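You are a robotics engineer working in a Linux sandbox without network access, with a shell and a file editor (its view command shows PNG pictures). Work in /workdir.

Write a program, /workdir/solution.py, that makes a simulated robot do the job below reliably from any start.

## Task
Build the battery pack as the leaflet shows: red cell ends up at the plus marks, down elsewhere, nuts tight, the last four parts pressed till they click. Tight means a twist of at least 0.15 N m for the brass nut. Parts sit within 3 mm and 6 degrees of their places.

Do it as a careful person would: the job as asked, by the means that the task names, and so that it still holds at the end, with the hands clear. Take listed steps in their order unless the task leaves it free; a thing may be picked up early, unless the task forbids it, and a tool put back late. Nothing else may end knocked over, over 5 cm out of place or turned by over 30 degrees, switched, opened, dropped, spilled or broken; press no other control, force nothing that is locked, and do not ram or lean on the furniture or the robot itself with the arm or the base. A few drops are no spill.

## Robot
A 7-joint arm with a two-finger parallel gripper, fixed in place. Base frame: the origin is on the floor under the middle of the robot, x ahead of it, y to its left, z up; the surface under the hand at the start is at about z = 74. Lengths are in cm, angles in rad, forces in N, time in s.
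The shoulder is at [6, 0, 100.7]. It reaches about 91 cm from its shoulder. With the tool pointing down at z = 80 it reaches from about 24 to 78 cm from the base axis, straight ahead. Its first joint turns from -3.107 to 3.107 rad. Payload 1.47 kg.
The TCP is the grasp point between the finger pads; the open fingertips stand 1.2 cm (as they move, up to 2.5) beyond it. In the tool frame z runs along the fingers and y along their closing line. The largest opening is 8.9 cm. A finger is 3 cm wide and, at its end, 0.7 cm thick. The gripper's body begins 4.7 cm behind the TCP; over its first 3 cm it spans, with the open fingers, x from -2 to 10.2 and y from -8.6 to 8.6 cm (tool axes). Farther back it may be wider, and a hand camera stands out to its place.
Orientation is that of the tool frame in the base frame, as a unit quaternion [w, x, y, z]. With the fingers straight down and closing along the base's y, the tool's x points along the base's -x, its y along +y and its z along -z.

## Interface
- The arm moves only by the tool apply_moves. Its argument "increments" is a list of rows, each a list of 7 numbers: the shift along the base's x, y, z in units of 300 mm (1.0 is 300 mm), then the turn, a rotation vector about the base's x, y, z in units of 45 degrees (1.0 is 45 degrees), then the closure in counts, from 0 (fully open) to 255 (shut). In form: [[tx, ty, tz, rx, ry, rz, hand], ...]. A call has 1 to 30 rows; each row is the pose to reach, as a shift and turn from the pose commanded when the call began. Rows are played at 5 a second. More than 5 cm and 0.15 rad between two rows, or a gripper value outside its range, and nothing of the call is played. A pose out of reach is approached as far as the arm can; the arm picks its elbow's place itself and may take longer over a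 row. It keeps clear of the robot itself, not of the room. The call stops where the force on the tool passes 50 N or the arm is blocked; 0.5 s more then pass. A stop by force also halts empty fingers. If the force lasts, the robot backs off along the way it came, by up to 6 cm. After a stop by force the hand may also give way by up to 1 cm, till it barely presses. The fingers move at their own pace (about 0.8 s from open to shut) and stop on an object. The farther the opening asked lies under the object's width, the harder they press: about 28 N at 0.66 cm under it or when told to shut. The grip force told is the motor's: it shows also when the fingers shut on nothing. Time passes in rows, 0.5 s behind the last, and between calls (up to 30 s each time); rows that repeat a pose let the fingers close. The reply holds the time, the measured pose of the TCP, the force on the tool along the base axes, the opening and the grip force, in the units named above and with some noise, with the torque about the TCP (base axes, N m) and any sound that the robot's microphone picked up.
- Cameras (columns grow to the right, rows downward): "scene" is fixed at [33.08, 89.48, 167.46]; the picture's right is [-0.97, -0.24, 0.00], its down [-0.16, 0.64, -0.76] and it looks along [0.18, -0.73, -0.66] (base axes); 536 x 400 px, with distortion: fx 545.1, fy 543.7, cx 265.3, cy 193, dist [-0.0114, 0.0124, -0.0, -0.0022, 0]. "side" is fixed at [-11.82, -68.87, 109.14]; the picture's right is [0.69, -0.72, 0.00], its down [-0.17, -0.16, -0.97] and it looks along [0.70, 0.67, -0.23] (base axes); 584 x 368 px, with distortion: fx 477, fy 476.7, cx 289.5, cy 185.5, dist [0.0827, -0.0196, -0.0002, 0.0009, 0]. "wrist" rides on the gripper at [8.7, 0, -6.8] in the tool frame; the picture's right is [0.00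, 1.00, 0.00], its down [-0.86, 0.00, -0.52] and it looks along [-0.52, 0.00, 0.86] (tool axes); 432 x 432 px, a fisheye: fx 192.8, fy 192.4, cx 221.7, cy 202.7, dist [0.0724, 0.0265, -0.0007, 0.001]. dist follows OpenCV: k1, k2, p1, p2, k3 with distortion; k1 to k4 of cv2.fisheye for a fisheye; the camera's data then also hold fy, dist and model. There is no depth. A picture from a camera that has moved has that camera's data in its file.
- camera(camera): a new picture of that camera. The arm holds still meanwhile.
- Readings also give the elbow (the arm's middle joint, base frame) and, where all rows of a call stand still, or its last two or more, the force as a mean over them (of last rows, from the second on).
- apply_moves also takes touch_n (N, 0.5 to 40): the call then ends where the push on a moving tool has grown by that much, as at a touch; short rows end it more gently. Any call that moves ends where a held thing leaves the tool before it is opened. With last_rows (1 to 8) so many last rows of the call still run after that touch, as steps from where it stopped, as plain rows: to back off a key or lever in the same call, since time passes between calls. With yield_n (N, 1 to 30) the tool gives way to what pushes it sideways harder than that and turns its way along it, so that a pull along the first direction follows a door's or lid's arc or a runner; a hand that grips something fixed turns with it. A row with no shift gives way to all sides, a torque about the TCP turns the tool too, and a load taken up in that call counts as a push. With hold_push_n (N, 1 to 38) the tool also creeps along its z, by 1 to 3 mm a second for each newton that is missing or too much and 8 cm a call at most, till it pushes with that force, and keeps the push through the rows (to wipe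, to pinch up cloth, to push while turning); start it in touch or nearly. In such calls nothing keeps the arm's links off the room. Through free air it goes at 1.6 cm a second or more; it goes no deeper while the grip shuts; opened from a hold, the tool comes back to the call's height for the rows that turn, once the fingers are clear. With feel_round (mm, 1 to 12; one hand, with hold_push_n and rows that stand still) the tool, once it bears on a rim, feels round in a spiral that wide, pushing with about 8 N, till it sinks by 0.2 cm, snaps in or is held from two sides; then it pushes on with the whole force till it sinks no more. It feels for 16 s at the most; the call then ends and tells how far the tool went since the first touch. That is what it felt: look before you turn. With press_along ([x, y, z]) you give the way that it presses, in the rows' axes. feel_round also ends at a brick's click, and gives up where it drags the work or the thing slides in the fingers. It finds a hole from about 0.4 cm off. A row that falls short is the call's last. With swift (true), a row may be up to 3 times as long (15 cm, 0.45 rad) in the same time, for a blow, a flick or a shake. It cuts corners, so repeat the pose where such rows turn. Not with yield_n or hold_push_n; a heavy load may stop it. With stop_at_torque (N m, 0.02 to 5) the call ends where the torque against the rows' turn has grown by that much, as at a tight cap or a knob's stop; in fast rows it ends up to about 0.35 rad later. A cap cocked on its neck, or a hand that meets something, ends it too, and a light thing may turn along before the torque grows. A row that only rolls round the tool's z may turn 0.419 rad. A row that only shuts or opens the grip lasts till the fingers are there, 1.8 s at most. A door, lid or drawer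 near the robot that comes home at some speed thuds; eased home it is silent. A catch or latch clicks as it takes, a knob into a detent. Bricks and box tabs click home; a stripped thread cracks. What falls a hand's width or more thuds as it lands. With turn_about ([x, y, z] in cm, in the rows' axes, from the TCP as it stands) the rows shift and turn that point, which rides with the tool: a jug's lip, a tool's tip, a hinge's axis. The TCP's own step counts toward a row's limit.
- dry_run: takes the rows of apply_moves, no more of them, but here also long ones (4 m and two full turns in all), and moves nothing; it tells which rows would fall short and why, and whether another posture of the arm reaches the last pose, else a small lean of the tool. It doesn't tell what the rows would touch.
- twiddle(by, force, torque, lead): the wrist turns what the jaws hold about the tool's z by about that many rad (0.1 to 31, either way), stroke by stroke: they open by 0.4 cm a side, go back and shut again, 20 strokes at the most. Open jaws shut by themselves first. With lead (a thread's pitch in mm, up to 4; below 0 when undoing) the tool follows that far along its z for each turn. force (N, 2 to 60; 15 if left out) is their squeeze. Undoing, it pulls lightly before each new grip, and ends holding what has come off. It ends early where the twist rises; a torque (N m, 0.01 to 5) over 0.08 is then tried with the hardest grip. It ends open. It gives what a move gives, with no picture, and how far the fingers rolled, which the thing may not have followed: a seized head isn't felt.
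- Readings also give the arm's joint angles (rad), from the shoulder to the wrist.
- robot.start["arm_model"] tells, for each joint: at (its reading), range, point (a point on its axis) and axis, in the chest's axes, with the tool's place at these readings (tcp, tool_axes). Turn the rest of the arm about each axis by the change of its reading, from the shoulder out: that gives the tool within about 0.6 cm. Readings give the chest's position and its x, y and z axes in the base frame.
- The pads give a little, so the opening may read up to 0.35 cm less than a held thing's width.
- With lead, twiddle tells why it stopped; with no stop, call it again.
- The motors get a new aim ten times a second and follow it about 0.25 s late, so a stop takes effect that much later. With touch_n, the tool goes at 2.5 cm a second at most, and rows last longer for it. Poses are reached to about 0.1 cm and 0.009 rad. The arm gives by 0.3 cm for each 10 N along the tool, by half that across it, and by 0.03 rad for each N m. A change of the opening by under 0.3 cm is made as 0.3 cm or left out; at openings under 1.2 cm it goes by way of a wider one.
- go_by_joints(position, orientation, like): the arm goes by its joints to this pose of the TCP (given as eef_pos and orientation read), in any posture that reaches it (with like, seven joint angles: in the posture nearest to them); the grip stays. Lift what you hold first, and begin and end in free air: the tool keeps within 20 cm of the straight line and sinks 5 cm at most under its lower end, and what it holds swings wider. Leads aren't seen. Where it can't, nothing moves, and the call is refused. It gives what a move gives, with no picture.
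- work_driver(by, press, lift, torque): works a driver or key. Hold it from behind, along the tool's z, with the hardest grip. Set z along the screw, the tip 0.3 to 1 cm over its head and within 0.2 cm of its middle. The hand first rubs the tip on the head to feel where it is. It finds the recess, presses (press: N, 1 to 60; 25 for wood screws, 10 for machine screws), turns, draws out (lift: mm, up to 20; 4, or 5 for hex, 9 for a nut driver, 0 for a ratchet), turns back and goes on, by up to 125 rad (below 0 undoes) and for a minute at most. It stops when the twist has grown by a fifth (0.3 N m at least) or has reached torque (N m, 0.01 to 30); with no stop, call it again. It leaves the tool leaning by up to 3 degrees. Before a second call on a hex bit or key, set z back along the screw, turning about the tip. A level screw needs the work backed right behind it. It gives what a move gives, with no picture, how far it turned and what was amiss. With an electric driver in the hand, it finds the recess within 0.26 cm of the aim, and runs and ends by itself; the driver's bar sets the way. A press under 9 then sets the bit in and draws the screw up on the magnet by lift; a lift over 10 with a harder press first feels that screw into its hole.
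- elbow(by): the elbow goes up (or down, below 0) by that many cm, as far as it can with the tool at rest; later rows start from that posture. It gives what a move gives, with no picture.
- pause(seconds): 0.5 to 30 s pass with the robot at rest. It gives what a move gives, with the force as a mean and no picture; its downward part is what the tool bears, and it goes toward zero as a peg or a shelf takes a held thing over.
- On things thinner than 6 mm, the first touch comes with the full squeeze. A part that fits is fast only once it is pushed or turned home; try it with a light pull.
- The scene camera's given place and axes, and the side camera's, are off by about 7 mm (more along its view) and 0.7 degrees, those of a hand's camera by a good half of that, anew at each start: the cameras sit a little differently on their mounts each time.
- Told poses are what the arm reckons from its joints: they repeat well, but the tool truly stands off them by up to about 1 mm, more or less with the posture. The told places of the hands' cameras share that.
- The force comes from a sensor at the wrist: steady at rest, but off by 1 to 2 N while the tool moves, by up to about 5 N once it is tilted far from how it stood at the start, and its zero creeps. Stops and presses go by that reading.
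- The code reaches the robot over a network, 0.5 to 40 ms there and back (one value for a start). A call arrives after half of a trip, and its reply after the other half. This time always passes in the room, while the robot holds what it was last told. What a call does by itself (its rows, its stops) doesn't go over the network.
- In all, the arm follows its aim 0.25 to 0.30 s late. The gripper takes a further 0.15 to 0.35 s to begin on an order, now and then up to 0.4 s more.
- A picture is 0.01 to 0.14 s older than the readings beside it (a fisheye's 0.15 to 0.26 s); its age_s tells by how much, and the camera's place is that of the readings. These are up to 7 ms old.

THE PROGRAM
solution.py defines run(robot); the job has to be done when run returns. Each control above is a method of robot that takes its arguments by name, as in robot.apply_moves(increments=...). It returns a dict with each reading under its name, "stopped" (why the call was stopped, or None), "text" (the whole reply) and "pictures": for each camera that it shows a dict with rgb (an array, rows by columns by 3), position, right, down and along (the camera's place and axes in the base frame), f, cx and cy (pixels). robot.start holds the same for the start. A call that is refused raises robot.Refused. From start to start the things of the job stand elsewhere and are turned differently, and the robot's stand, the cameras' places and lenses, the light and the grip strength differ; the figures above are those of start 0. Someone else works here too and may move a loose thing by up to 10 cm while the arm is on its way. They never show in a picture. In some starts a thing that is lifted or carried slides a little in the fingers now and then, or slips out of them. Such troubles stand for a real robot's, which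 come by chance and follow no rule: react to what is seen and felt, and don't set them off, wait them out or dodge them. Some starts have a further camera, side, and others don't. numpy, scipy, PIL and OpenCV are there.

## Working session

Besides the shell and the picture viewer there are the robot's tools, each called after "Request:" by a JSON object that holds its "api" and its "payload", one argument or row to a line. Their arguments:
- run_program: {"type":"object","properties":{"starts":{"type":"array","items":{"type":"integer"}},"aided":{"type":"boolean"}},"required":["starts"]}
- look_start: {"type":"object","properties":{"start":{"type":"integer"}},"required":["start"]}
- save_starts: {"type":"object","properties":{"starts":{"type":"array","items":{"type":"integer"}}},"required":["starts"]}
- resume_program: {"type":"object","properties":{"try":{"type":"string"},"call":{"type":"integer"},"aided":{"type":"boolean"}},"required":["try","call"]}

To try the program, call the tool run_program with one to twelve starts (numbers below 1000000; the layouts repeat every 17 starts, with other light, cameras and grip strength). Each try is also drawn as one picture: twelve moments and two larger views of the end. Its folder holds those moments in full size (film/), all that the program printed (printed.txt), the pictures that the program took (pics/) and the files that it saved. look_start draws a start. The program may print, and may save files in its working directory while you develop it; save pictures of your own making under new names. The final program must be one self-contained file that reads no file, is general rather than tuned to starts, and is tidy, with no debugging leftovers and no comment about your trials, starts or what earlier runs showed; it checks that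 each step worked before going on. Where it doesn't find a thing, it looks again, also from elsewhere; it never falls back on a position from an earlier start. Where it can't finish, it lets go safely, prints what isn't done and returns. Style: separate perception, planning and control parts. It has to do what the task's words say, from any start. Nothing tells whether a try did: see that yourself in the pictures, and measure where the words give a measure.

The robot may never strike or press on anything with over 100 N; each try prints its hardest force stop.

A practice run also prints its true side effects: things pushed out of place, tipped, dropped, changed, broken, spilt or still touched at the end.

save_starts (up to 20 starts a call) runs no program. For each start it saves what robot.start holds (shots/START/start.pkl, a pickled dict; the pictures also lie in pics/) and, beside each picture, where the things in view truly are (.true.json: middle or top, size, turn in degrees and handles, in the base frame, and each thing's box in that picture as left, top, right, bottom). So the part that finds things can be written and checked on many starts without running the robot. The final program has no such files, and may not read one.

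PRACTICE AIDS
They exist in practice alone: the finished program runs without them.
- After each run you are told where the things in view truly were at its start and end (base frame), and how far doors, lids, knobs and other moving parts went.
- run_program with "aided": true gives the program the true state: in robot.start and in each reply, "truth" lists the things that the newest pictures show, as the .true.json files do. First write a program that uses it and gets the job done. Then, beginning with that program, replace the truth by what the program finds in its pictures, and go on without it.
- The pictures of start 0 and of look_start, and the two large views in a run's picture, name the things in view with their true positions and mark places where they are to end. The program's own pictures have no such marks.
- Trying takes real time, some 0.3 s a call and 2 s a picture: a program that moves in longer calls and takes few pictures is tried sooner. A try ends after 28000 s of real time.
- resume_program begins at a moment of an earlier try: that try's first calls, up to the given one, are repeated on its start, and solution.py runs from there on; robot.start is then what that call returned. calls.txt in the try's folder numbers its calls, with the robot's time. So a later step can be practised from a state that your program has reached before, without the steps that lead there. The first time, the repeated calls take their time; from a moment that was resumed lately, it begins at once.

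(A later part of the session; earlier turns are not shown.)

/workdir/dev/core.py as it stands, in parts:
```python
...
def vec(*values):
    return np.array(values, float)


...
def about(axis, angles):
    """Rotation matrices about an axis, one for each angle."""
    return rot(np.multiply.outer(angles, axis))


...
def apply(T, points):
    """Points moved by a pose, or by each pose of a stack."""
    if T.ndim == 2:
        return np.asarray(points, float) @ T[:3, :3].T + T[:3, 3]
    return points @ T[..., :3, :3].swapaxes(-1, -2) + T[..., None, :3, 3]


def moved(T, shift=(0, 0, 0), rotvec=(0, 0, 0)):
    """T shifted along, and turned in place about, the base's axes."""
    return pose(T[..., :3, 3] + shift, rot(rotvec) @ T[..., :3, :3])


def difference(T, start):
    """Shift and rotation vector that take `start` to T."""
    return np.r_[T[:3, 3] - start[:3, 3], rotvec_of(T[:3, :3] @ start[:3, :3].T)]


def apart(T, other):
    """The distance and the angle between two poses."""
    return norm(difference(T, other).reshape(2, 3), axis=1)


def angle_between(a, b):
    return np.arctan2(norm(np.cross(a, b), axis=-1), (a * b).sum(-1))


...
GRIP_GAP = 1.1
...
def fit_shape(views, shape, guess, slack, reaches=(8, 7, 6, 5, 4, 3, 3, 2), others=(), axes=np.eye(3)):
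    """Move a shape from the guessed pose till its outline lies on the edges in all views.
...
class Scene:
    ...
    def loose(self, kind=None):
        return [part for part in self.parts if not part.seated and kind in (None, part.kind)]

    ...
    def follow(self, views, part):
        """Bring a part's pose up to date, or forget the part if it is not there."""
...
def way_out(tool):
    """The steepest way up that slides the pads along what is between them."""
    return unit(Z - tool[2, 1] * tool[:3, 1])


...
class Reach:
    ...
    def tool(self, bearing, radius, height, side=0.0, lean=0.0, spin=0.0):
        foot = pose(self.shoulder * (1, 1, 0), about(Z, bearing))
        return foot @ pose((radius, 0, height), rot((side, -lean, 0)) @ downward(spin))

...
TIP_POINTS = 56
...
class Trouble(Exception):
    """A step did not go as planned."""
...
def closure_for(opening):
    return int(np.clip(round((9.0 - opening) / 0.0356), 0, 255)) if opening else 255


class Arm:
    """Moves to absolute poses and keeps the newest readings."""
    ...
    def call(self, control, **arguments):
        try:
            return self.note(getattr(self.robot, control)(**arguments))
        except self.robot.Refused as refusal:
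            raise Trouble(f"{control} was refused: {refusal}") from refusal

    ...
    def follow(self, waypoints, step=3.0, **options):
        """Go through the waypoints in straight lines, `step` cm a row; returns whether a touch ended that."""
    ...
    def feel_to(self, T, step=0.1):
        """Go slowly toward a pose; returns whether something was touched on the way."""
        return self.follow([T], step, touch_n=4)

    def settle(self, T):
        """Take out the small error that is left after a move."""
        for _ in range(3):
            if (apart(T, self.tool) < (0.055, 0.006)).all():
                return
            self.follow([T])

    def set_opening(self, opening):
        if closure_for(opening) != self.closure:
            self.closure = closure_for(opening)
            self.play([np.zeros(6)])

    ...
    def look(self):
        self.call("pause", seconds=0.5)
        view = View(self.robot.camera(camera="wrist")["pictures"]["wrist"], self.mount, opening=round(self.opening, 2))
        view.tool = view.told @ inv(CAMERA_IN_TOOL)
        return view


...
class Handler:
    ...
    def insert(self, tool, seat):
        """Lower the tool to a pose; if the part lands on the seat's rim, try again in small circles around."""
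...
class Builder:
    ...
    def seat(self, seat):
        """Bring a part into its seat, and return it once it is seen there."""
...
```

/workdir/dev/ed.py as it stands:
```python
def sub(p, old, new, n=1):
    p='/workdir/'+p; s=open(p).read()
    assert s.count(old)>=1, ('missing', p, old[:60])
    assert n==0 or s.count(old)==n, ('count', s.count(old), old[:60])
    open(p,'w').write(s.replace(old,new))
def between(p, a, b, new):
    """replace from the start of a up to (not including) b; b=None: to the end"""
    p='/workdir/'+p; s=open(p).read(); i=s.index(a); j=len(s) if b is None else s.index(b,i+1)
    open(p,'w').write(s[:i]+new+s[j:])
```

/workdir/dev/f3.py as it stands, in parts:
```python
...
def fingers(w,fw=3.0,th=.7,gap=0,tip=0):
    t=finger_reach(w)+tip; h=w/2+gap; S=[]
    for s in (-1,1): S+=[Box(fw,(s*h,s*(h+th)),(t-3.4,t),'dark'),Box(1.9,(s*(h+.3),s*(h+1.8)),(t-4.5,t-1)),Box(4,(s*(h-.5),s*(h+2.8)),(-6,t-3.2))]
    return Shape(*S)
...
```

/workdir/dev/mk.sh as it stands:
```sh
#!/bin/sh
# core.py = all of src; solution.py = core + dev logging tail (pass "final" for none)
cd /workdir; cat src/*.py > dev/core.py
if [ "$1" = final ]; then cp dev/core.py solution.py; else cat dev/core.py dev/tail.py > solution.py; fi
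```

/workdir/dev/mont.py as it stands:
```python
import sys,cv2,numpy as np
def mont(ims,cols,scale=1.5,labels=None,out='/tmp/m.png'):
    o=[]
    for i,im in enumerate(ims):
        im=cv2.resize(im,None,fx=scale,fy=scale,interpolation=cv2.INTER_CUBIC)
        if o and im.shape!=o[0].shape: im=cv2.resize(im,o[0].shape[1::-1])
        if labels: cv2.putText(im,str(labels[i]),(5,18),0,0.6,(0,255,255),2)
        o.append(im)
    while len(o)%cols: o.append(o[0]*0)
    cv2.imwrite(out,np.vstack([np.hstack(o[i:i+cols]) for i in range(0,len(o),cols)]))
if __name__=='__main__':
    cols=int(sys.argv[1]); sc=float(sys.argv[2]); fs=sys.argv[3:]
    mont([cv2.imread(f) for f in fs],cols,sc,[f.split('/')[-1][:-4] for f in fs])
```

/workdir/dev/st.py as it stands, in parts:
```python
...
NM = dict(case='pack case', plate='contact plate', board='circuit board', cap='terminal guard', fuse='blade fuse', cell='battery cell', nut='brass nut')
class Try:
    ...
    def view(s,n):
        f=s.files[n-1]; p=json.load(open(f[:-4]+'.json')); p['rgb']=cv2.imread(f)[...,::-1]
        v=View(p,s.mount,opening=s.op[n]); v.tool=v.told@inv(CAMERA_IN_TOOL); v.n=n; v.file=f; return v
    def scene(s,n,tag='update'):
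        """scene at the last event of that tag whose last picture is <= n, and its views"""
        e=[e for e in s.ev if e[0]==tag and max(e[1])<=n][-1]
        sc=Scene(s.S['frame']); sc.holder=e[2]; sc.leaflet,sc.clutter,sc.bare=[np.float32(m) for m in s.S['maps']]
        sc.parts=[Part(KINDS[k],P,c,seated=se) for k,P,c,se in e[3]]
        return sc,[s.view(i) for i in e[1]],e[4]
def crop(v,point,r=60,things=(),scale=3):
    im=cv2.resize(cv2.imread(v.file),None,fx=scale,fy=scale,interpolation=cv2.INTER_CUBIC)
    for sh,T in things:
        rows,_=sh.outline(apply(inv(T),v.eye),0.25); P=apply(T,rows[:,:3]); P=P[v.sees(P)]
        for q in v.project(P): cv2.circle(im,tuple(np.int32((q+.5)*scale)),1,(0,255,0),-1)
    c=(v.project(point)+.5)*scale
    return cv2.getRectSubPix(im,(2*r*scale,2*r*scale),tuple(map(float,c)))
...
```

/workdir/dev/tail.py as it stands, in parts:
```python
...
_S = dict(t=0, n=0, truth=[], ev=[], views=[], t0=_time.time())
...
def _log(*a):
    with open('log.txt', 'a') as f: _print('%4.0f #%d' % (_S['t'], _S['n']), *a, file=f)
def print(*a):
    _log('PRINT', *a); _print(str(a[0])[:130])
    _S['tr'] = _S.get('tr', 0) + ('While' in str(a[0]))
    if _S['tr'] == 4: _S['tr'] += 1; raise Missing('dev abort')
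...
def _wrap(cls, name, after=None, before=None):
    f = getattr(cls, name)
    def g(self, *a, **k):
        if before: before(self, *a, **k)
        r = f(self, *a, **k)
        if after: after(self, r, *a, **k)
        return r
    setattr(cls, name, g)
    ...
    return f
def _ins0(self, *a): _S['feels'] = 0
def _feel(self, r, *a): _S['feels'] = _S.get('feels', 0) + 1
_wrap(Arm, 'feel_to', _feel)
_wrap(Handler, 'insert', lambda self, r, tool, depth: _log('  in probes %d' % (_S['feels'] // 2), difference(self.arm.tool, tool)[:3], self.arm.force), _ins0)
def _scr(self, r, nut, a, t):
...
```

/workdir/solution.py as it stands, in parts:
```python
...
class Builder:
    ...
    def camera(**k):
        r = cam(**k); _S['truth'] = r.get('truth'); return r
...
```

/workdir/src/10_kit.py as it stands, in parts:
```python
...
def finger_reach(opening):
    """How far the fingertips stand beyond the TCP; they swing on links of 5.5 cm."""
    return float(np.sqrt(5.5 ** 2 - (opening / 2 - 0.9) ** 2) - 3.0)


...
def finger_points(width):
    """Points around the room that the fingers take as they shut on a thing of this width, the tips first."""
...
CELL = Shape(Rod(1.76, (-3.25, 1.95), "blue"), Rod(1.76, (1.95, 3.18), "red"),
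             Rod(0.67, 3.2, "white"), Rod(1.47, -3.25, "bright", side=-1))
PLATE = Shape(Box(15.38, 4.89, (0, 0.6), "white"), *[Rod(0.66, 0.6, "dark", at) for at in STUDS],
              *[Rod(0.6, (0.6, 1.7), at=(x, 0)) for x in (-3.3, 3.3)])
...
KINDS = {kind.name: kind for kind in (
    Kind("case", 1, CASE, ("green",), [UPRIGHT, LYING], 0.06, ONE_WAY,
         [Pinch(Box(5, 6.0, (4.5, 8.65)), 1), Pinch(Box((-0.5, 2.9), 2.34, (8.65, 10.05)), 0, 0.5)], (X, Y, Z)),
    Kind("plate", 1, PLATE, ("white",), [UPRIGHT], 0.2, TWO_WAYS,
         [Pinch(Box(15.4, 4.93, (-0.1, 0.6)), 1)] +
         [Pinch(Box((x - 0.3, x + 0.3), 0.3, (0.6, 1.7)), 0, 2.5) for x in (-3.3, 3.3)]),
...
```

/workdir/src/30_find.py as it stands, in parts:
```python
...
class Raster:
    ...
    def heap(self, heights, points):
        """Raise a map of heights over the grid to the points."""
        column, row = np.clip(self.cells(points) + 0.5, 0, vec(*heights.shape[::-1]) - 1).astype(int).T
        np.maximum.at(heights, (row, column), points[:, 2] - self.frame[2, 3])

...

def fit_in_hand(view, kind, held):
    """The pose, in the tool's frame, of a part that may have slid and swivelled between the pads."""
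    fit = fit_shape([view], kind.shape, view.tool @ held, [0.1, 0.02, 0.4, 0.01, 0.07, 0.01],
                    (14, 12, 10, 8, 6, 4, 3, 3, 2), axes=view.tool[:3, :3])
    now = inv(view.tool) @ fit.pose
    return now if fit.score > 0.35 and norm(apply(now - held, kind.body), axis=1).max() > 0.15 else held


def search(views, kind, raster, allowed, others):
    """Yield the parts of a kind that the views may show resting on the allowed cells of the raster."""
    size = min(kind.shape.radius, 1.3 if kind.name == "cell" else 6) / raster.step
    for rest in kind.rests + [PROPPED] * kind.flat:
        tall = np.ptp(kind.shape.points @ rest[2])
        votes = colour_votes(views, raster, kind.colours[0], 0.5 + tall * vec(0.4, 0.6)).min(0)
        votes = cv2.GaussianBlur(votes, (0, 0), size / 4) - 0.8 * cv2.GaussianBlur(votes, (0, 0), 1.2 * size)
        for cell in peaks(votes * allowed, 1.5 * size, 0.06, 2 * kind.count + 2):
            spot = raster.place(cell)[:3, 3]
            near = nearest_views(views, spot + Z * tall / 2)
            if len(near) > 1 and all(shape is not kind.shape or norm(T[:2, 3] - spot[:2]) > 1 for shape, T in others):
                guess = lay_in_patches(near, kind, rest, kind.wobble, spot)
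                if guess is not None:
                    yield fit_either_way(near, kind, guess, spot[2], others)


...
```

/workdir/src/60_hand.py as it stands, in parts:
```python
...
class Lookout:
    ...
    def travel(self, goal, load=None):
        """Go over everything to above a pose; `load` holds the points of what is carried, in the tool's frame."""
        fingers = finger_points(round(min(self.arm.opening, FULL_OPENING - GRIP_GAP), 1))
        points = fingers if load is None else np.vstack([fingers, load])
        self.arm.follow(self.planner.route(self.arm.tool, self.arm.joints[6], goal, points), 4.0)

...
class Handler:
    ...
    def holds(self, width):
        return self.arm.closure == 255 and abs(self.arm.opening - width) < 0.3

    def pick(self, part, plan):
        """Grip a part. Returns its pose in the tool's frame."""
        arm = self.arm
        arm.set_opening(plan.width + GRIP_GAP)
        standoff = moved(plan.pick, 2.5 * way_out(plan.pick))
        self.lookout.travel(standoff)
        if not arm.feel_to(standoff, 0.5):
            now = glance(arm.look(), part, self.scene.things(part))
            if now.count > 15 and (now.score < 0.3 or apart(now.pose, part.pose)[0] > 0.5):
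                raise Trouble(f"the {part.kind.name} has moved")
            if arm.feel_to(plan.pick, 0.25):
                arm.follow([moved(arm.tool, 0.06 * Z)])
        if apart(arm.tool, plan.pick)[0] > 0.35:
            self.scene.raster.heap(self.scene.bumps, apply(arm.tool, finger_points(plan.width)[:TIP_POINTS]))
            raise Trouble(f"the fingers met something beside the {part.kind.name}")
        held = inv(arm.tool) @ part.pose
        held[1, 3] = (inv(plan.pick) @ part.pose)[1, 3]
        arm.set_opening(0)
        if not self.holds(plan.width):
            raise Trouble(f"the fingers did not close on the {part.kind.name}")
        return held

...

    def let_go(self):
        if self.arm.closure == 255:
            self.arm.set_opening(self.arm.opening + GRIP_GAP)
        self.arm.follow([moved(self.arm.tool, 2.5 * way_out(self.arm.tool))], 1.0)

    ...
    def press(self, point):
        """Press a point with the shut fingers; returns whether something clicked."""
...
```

```bash
cd /workdir && for s in 2 8 10; do echo == $s; grep -n -B7 -A7 -E "does not go in|did not close" runs/029_start$s/log.txt | sed 's/ real [0-9]*//; s/  */ /g; s/\[ /[/g' | cut -c1-170; done
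```

```text
== 2
7- 182 #31 seen cell [58.63 13.71 77.89] t180 err[0.03 0.01 0.09] dt-0 s0.78
8- 182 #31 transfer cell c0.5 w1.8 tilt 0/0 to [58.88 0.4 79.84]
9- 211 #33 in probes 1 [0.09 0.02 -0.03] [-0.2 -0.2 -0.1]
10- 228 #36 seen cell [58.94 0.42 78.56] t180 err[0.04 0.02 0.06] dt-0 s0.77
11- 242 #39 seen cell [71.75 14.82 77.82] t0 err[-0.05 0.02 0.02] dt0 s0.82
12- 242 #39 transfer cell c0.5 w1.8 tilt 0/0 to [58.88 -1.96 79.84]
13- 267 #41 hand d[-0.02 0. -0.29 -0. 0.03 0. ] t2 err[0.09 0. 2.04] dt1 w 1.84
14: 377 #42 PRINT While placing cell 3 of the back row: the part does not go in
15- 392 #45 LOST cell [71.77 14.84 79.65] t0 err[0.07 0.14 1.85] dt0
16- 392 #45 NEW cell [71.69 14.75 77.8 ] t1 err[-0.01 0.05 -0. ] dt1 s0.84
17- 413 #48 seen cell [71.68 14.79 77.8 ] t1 err[-0.02 0.09 -0. ] dt1 s0.82
18- 413 #48 transfer cell c0.5 w1.8 tilt 1/0 to [58.88 -1.96 79.84]
19- 440 #50 in probes 1 [-0.04 0.03 -0.05] [-0.4 0.3 0. ]
20- 456 #53 seen cell [58.82 -1.95 78.49] t0 err[0.02 0.05 -0.01] dt0 s0.80
21- 471 #56 seen cell [67.28 14.44 77.87] t179 err[-0.02 0.04 0.07] dt-1 s0.74
== 8
1- 78 #20 survey case86 plat99 boar91 cap54 fuse97 cell85 cell85 cell84 cell82 cell79 cell79 cell77 cell76 cell76 cell69 nut92 nut90 holder [57.58 13.02 74.02]
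2- 123 #23 seen cell [67.52 22.92 77.24] t0 err[0.02 0.02 0.04] dt0 s0.86
3- 123 #23 transfer cell c0.3 w1.8 tilt 0/0 to [58.87 17.72 79.82]
4: 256 #26 PRINT While placing cell 1 of the back row: the part does not go in
5- 272 #29 LOST cell [67.6 22.96 79.52] t0 err[0.2 0.26 2.32] dt0
6- 272 #29 NEW cell [67.43 22.7 77.24] t0 err[0.03 -0. 0.04] dt0 s0.86
7- 292 #32 seen cell [67.42 22.69 77.24] t0 err[0.02 -0.01 0.04] dt0 s0.87
8- 292 #32 transfer cell c0.3 w1.8 tilt 0/0 to [58.87 17.72 79.82]
9- 308 #33 EVENT thud stopped in row 6: the held thing left the tool; the commanded pose is now the measured one [65.35 21.46 91.42] [0.6 -0.7 -0.4] 0.0
10- 310 #33 PRINT While placing cell 1 of the back row: stopped in row 6: the held thing left the tool; the commanded pose is now the measured one
11- 326 #36 NEW cell [66.72 22.31 77.24] t0 err[0.02 0.01 0.04] dt0 s0.87
== 10
42- 742 #103 seen plate [60.98 -14.57 76.43] t11 err[-0.02 0.13 0.03] dt1 s0.99
43- 742 #103 transfer plate c1.2 w4.9 tilt 11/0 to [57.51 8.12 81.82]
44- 753 #104 PRINT While placing the contact plate: the plate has moved
45- 768 #107 LOST plate [60.98 -14.57 76.43] t11 err[5.78 -2.97 1.63] dt11
46- 768 #107 NEW plate [55.1 -11.47 74.87] t0 err[-0.1 0.13 0.07] dt0 s0.98
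47- 782 #110 seen plate [55.09 -11.48 74.87] t0 err[-0.11 0.12 0.07] dt0 s0.99
48- 782 #110 transfer plate c1.4 w4.9 tilt 0/0 to [57.51 8.12 81.82]
49: 799 #111 PRINT While placing the contact plate: the fingers did not close on the plate
50- 828 #117 seen plate [55.08 -11.35 74.87] t0 err[-0.02 0.05 0.07] dt0 s0.98
51- 828 #117 transfer plate c1.5 w4.9 tilt 0/0 to [57.51 8.12 81.82]
52- 860 #119 in probes 1 [0.08 0. 0.05] [-0.1 -1. 1.7]
53- 876 #122 seen plate [57.51 8.23 82.67] t0 err[-0.09 0.03 0.07] dt0 s0.97
54- 891 #125 seen nut [66.61 17.78 74.77] t0 err[-0.09 0.08 0.07] dt0 s0.85
55- 891 #125 transfer nut c0.6 w2.2 tilt 0/0 to [57.5 14.72 83.77]
56- 922 #127 in probes 1 [-0.01 -0.09 -0.03] [-0.3 -1.1 -0.8]
```

```bash
cd /workdir && cat > /tmp/a.py <<'E'
import sys; sys.path.insert(0,'/workdir/dev')
from st import *
ims=[]
for name,n in (('029_start2',41),('029_start2',50),('029_start8',25)):
    t=Try(name); e=[e for e in t.ev if e[0]=='hand' and e[1]==[n]][0]; v=t.view(n)
    print(e[3][:3,3]); ims.append(crop(v,(v.tool@e[3])[:3,3],70,[(CELL,v.tool@e[3])],3))
t=Try('029_start10'); v=t.view(111); sc=t.scene(110,'after')[0]; p=sc.loose(KINDS['plate'])[0]
ims.append(crop(v,p.middle,140,[(PLATE,p.pose)],2)); mont(ims,4,.85)
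c=t.calls[110]
for l in open(t.dir+'/calls.txt'):
    if c<=int(l.split()[0])<=c+4: print(l.strip()[:200])
E
python /tmp/a.py
```

```text
[-0.67  0.    2.72]
[-0.67  0.    2.67]
[-0.03  0.    2.69]
446 790.9 s camera
447 794.0 s apply_moves
448 794.8 s apply_moves
449 796.5 s apply_moves
450 798.1 s apply_moves
```

View /tmp/m.png

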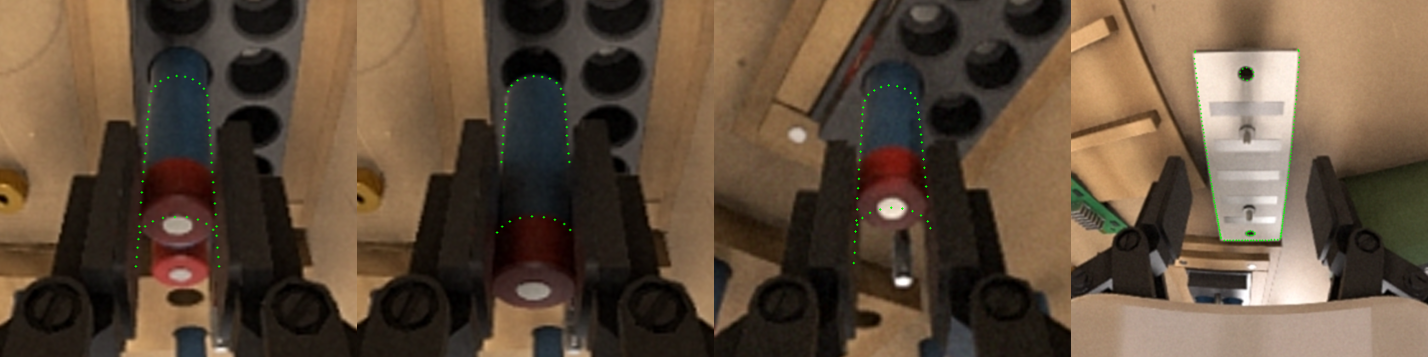

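```bash
cd /workdir && cat > /tmp/a.py <<'E'
import sys; sys.path.insert(0,'/workdir/dev')
from st import *
import collections
W=collections.defaultdict(list)
for d in sorted(glob.glob('runs/029*')+glob.glob('runs/025*')):
    t=Try(d[5:])
    for e in t.ev:
        if e[0]=='hand':
            n=e[1][-1]; W[e[2]].append(t.op[n])
            if len(e)>4 and e[4] and len(e[1])==1:
                v=t.view(n); k=KINDS[e[2]]; m=apply(v.tool@e[3],k.shape.middle); c=[x for x in e[4] if x['name']==NM[e[2]]]
                if c:
                    x=min(c,key=lambda x:norm(vec(*x['centre'])-m)); dd=v.tool[:3,:3].T@(x['centre']-m)
                    if norm(dd)>.3: print(d[5:],n,e[2],dd,'tilt %.0f'%np.degrees(angle_between(v.tool[:3,2],-Z)),'depth %.1f'%(finger_reach(v.opening)-apply(e[3],k.shape.points)[:,2].min()))
for k in W: print(k,np.unique(np.round(W[k],2)))
E
python /tmp/a.py; sed -n 440,456p runs/029_start10/calls.txt; sed -n 476,492p runs/029_start10/calls.txt
```

```text
025_start12 81 cell [ 0.13  0.03 -0.27] tilt 2 depth 0.9
025_start12 212 fuse [ 0.18  0.08 -0.29] tilt 32 depth 1.3
025_start7 44 cell [-0.13  0.02  0.42] tilt 8 depth 3.2
025_start7 162 case [ 0.2  -0.03  0.28] tilt 45 depth 1.5
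025_start7 205 fuse [-0.13 -0.05  0.31] tilt 53 depth 0.7
025_start7 207 fuse [ 0.07 -0.02  0.4 ] tilt 37 depth 0.7
029_start10 159 board [-0.08  0.05  0.39] tilt 0 depth 1.0
029_start2 41 cell [-0.01  0.09  1.74] tilt 0 depth 3.0
029_start2 42 cell [0.01 0.07 1.82] tilt 0 depth 3.0
029_start8 25 cell [-0.09  0.03  2.05] tilt 0 depth 3.0
029_start8 26 cell [-0.16 -0.    2.19] tilt 0 depth 3.0
cell [1.78 1.79 1.8  1.81 1.82 1.83 1.84 1.85]
plate [0.39 0.4  0.41 4.86 4.87 4.88 4.93 4.96]
nut [2.15 2.16 2.17 2.18 2.2  2.21]
board [1.99 2.   2.02 2.8  2.81]
case [3.38 3.39 3.4  5.98 6.   6.01]
cap [3.08 3.1  3.12 4.08 4.09]
fuse [2.87 2.88 2.91 2.92]
440 781.3 s apply_moves
441 782.3 s pause
442 782.3 s camera
443 785.8 s apply_moves
444 789.9 s apply_moves
445 790.9 s pause
446 790.9 s camera
447 794.0 s apply_moves
448 794.8 s apply_moves
449 796.5 s apply_moves
450 798.1 s apply_moves
451 799.3 s apply_moves
452 801.7 s apply_moves
453 802.7 s pause
454 802.7 s camera
455 807.5 s apply_moves
456 808.6 s pause
476 842.8 s apply_moves
477 848.4 s apply_moves
478 850.6 s apply_moves
479 851.5 s apply_moves
480 852.6 s pause
481 852.6 s camera
482 854.0 s apply_moves
483 854.9 s apply_moves
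484 860.1 s apply_moves
485 861.2 s apply_moves
486 862.4 s apply_moves
487 864.4 s apply_moves
488 865.4 s pause
489 865.4 s camera
490 870.2 s apply_moves
491 871.2 s pause
492 871.3 s camera
```

```bash
cd /workdir && cat dev/core.py > solution.py && cat >> solution.py <<'E'

def run(robot):
    np.set_printoptions(precision=2, suppress=True)
    arm = Arm(robot); arm.closure = closure_for(4.93 + GRIP_GAP)
    def say(t): print(t, arm.tool[:3, 3], arm.tool[:3, 2], arm.opening, arm.force)
    say('start')
    pick = moved(arm.tool, -2.5 * way_out(arm.tool))
    t = arm.feel_to(pick, 0.25); say('feel %s' % t)
    robot.camera(camera='wrist')
    if t: arm.follow([moved(arm.tool, 0.06 * Z)]); say('up')
    arm.set_opening(0); say('shut')
    for i in range(2): arm.call('pause', seconds=0.5); say('pause')
    robot.camera(camera='wrist'); robot.camera(camera='scene')
E
```

```text
(no output)
```

Request:
{"api": "resume_program", "payload": {
  "try": "029_start10",
  "call": 446
}}

```text
start 10: the program ran to its end; ended at 798 s after 7 calls; force stops 0; side effects: pack plate is still touched; picture: runs/030_start10/film.png
truly, at the start (base frame, cm): battery cell middle [46.5, 39.3, 77.2], turned -118.0 degrees; battery cell middle [56.4, 23.9, 77.8], turned 90.0 degrees; battery cell middle [60.8, 23.9, 77.8], turned 90.0 degrees; battery cell middle [56.4, 28.3, 77.8], turned 90.0 degrees; battery cell middle [65.2, 28.3, 77.8], turned 90.0 degrees; battery cell middle [76.1, 35.3, 77.2], turned -117.0 degrees; battery cell middle [69.6, 28.3, 77.8], turned 90.0 degrees; battery cell middle [52.0, 24.0, 77.8], turned 90.0 degrees; battery cell middle [65.2, 23.9, 77.8], turned 90.0 degrees; battery cell middle [65.9, 35.6, 77.2],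 turned -22.0 degrees; contact plate middle [61.0, -14.7, 76.4], turned 93.0 degrees; brass nut middle [77.7, 9.0, 74.7], turned 174.0 degrees; brass nut middle [66.7, 17.7, 74.7], turned 73.0 degrees; circuit board middle [68.3, -6.4, 75.2], turned 109.0 degrees; pack case middle [42.6, -3.8, 77.0], turned -77.0 degrees; blade fuse middle [76.6, 28.7, 74.4], turned -3.0 degrees
truly, at the end (base frame, cm): battery cell middle [56.3, 3.4, 78.5], turned 131.0 degrees; battery cell middle [58.9, 10.4, 78.5], turned 159.0 degrees; battery cell middle [58.9, 12.8, 78.5], turned -5.0 degrees; battery cell middle [56.3, 10.4, 78.5], turned 77.0 degrees; battery cell middle [58.9, 3.4, 78.5], turned 145.0 degrees; battery cell middle [56.3, 8.1, 78.5], turned -119.0 degrees; battery cell middle [56.3, 5.7, 78.5], turned 74.0 degrees; battery cell middle [58.9, 8.1, 78.5], turned 158.0 degrees; battery cell middle [58.9, 5.7, 78.5], turned 146.0 degrees; battery cell middle [56.3, 12.7, 78.5], turned -41.0 degrees; contact plate middle [55.5, -11.5, 74.8], turned 91.0 degrees; brass nut middle [77.7, 9.0, 74.7], turned 174.0 degrees; brass nut middle [66.7, 17.7, 74.7], turned 73.0 degrees; circuit board middle [68.5, -6.3, 75.1], turned 109.0 degrees; pack case middle [42.6, -3.8, 77.0], turned -77.0 degrees; blade fuse middle [76.6, 28.7, 74.4], turned -3.0 degrees
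start [ 55.15 -13.54  78.96] [-0. -0. -1.] 6.0 [ 0.1 -0.2 -0.4]
feel False [ 55.28 -13.58  76.67] [ 0. -0. -1.] 6.05 [ 0.  -0.3  3.5]
shut [ 55.5  -13.66  77.15] [ 0.01  0.   -1.  ] 0.88 [ 0.8 -0.4  9.9]
pause [ 55.5  -13.66  77.15] [ 0.01  0.   -1.  ] 0.88 [ 0.6 -0.3 10. ]
pause [ 55.5  -13.66  77.15] [ 0.01  0.   -1.  ] 0.88 [ 0.7 -0.4 10. ]
```

```bash
cd /workdir && ls runs/030_start10/pics/ && python - <<'E'
import cv2,glob,numpy as np
fs=sorted(glob.glob('/workdir/runs/030_start10/pics/*wrist.png'))[-2:]
cv2.imwrite('/tmp/m.png',np.hstack([cv2.resize(cv2.imread(f)[60:330,80:360],None,fx=2.3,fy=2.3,interpolation=cv2.INTER_CUBIC) for f in fs]))
E
```

```text
495_wrist.json
495_wrist.png
497_wrist.json
497_wrist.png
501_wrist.json
501_wrist.png
502_scene.json
502_scene.png
```

View /tmp/m.png

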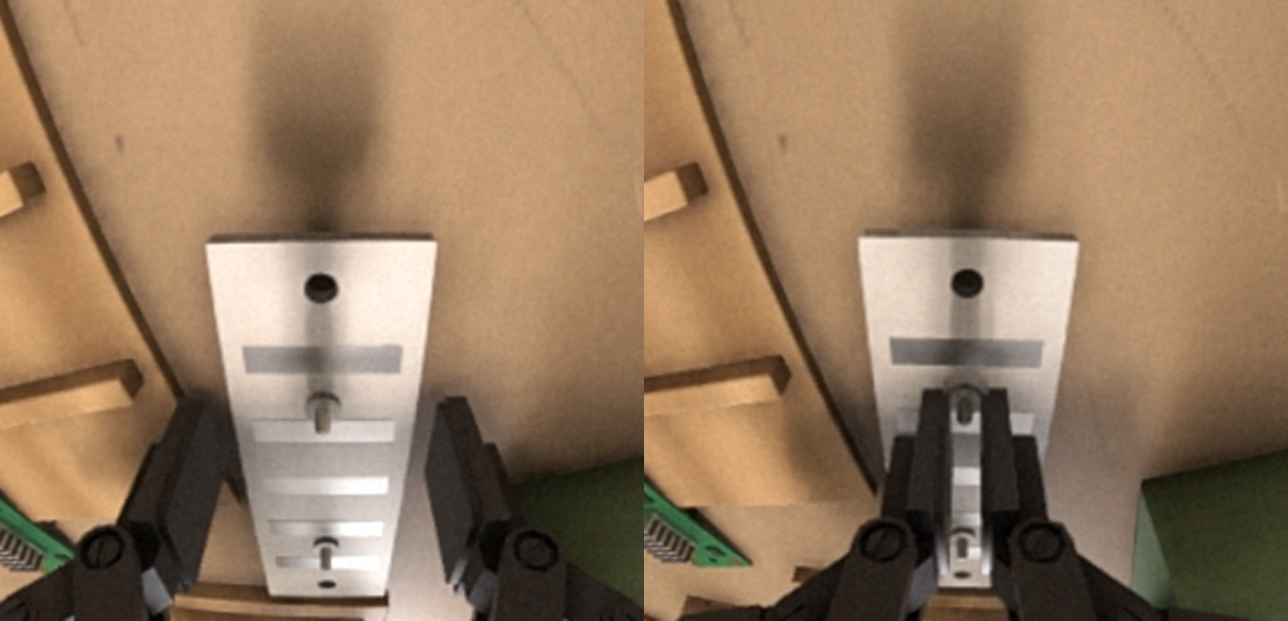

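```bash
cd /workdir && python - <<'E'
import sys; sys.path.insert(0,'dev')
from ed import *
between('src/30_find.py',"def fit_in_hand","def search(",'''def grip_depth(kind, held, opening):
    """How far a held part could slide along the fingers before it leaves them."""
    points = apply(held, kind.shape.points)
    return min(3.0, finger_reach(opening) - points[np.abs(points[:, 0]) < 1.6, 2].min(initial=2.0))


def fit_in_hand(view, kind, held):
    """The pose, in the tool's frame, of a part that may have slid and swivelled between the pads."""
    slides = np.arange(0, max(grip_depth(kind, held, view.opening), 0.1), 0.4)
    fits = [fit_shape([view], kind.shape, view.tool @ moved(held, Z * slide), [0.1, 0.02, 0.4, 0.01, 0.07, 0.01],
                      (10, 8, 6, 4, 3, 3, 2), axes=view.tool[:3, :3]) for slide in slides]
    fit = max(fits, key=lambda fit: fit.score - 0.03 * apart(fit.pose, view.tool @ held)[0])
    now = inv(view.tool) @ fit.pose
    return now if fit.score > 0.35 and norm(apply(now - held, kind.body), axis=1).max() > 0.15 else held


''')
between('src/60_hand.py',"        if apart(arm.tool, plan.pick)[0] > 0.35:","    def let_go",'''        tips = apply(arm.tool, finger_points(plan.width)[:TIP_POINTS])
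        held = inv(arm.tool) @ part.pose
        held[1, 3] = (inv(plan.pick) @ part.pose)[1, 3]
        if apart(arm.tool, plan.pick)[0] < 0.35:
            arm.set_opening(0)
        if not self.holds(plan.width):
            self.scene.raster.heap(self.scene.bumps, tips + 0.2 * Z)
            raise Trouble(f"the fingers did not get hold of the {part.kind.name}")
        return held

    def place(self, part, held, goal, seat):
        """Bring the held part to the goal, allowing for how it slides in the fingers."""
        arm, width = self.arm, self.arm.opening
        slide = grip_depth(part.kind, held, width)
        above = moved(goal, Z * (max(1.5, 0.5 + slide) + (seat.mouth - seat.release if seat else 1))) @ inv(held)
        self.lookout.travel(above, apply(moved(held, Z * slide), part.kind.shape.points))
        arm.feel_to(above, 0.5)
        for count, radius in ((1, 0), (1, 0), (6, 0.17), (10, 0.34)):
            now = fit_in_hand(arm.look(), part.kind, held)
            if not self.holds(width):
                raise Trouble(f"the {part.kind.name} has slipped out of the fingers")
            tools = moved(goal @ inv(now), about(Z, np.arange(count) * 2 * np.pi / count) @ X * radius)
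            if any(self.insert(tool, seat) if seat else self.set_down(tool) for tool in tools):
                part.pose = moved(arm.tool @ now, -Z * (seat.drop if seat else 0))
                return self.scene.parts.append(part)
        raise Trouble(f"the {part.kind.name} does not go in")

    def set_down(self, tool):
        """Lower the tool to a pose, or till the part stands on something."""
        if not self.arm.feel_to(moved(tool, Z * 1.5), 0.5):
            self.arm.settle(moved(tool, Z * 1.5))
            self.arm.feel_to(moved(tool, -Z * 0.15), 0.15)
        return True

    def insert(self, tool, seat):
        """Lower the tool to a pose; if the part lands on the seat's rim, lift it again and return False."""
        arm, height = self.arm, seat.mouth - seat.release
        above = moved(tool, Z * min(height + 0.4, arm.tool[2, 3] - tool[2, 3]))
        if not arm.feel_to(above, 0.4):
            arm.settle(above)
        if arm.feel_to(moved(tool, -Z * 0.1), 0.1 if height < 3 else 0.2) and seat.push:
            arm.press(arm.tool, seat.push)
        short = arm.tool[2, 3] - tool[2, 3]
        if short > 0.27:
            arm.follow([moved(arm.tool, Z * (0.4 + max(height - short, 0) * bool(seat.push)))])
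        return short <= 0.27

''')
sub('dev/tail.py',"""def _ins0(self, *a): _S['feels'] = 0
def _feel(self, r, *a): _S['feels'] = _S.get('feels', 0) + 1
_wrap(Arm, 'feel_to', _feel)
_wrap(Handler, 'insert', lambda self, r, tool, depth: _log('  in probes %d' % (_S['feels'] // 2), difference(self.arm.tool, tool)[:3], self.arm.force), _ins0)""",
"""_wrap(Handler, 'insert', lambda self, r, tool, depth: _log('  in probes 1 ' if r else '  BLOCKED', difference(self.arm.tool, tool)[:3], self.arm.force))""")
E
sh dev/mk.sh; cat > /tmp/a.py <<'E'
import sys; sys.path.insert(0,'/workdir/dev')
from st import *
import collections
E=collections.defaultdict(list)
for d in sorted(glob.glob('runs/029*')+glob.glob('runs/025*')):
    t=Try(d[5:])
    for e in t.ev:
        if e[0]=='hand' and len(e)>4 and e[4] and len(e[1])==1:
                n=e[1][0]; v=t.view(n); k=KINDS[e[2]]; m=apply(v.tool@e[3],k.shape.middle); c=[x for x in e[4] if x['name']==NM[e[2]]]
                f=fit_in_hand(v,k,e[3]); s=apply(f-e[3],k.shape.middle)
                x=min(c,key=lambda x:norm(vec(*x['centre'])-m),default=dict(centre=m)); dd=v.tool[:3,:3].T@(x['centre']-m)
                E[e[2]].append(np.r_[dd,dd-s])
                if norm(dd)>.3 or norm(dd-s)>.25: print(d[5:],n,e[2],dd,s,difference(f,e[3])[3:])
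for k in E: print(k,len(E[k]),np.sqrt(np.median(np.array(E[k])**2,0)),np.abs(E[k]).max(0)[3:])
E
python /tmp/a.py
```

```text
025_start12 80 cell [ 0.08  0.11 -0.16] [-0.03  0.    0.12] [-0.    0.03  0.  ]
025_start12 81 cell [ 0.13  0.03 -0.27] [0. 0. 0.] [0. 0. 0.]
025_start12 90 cell [ 0.07 -0.05 -0.16] [ 0.01 -0.    0.09] [ 0.    0.03 -0.  ]
025_start12 212 fuse [ 0.18  0.08 -0.29] [0. 0. 0.] [0. 0. 0.]
025_start5 63 cell [ 0.04 -0.04 -0.27] [0. 0. 0.] [0. 0. 0.]
025_start7 44 cell [-0.13  0.02  0.42] [0.02 0.   0.32] [-0.  0. -0.]
025_start7 162 case [ 0.2  -0.03  0.28] [ 0.02 -0.01  0.21] [-0.    0.01  0.  ]
025_start7 205 fuse [-0.13 -0.05  0.31] [-0.05 -0.    0.27] [ 0.    0.03 -0.  ]
025_start7 207 fuse [ 0.07 -0.02  0.4 ] [-0.07 -0.    0.37] [-0.    0.05 -0.  ]
029_start10 159 board [-0.08  0.05  0.39] [-0.06 -0.    0.44] [-0.   -0.02 -0.  ]
029_start2 41 cell [-0.01  0.09  1.74] [-0.01  0.    1.76] [-0.  0.  0.]
029_start2 42 cell [0.01 0.07 1.82] [0.01 0.   1.81] [-0. -0. -0.]
029_start8 25 cell [-0.09  0.03  2.05] [-0.    0.    1.97] [-0.   -0.04 -0.  ]
029_start8 26 cell [-0.16 -0.    2.19] [0.03 0.   2.02] [-0.   -0.05 -0.  ]
029_start8 128 plate [0.02 0.06 0.13] [-0.15 -0.01  0.36] [-0.02  0.    0.01]
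cell 170 [0.04 0.03 0.07 0.04 0.03 0.07] [0.19 0.17 0.28]
plate 17 [0.03 0.03 0.07 0.03 0.03 0.04] [0.17 0.08 0.23]
nut 27 [0.02 0.03 0.05 0.02 0.03 0.05] [0.11 0.12 0.21]
board 12 [0.04 0.03 0.08 0.05 0.03 0.08] [0.13 0.06 0.19]
case 31 [0.05 0.03 0.07 0.04 0.03 0.06] [0.19 0.12 0.15]
cap 9 [0. 0. 0. 0. 0. 0.] [0. 0. 0.]
fuse 42 [0.06 0.03 0.07 0.07 0.03 0.07] [0.2  0.09 0.29]
```

```bash
cd /workdir && sed -i 's/moved(tool, Z \* 1.5)/moved(tool, Z * 2.1)/' src/60_hand.py && sh dev/mk.sh && python -c "import ast;ast.parse(open('solution.py').read())"
```

```text
(no output)
```

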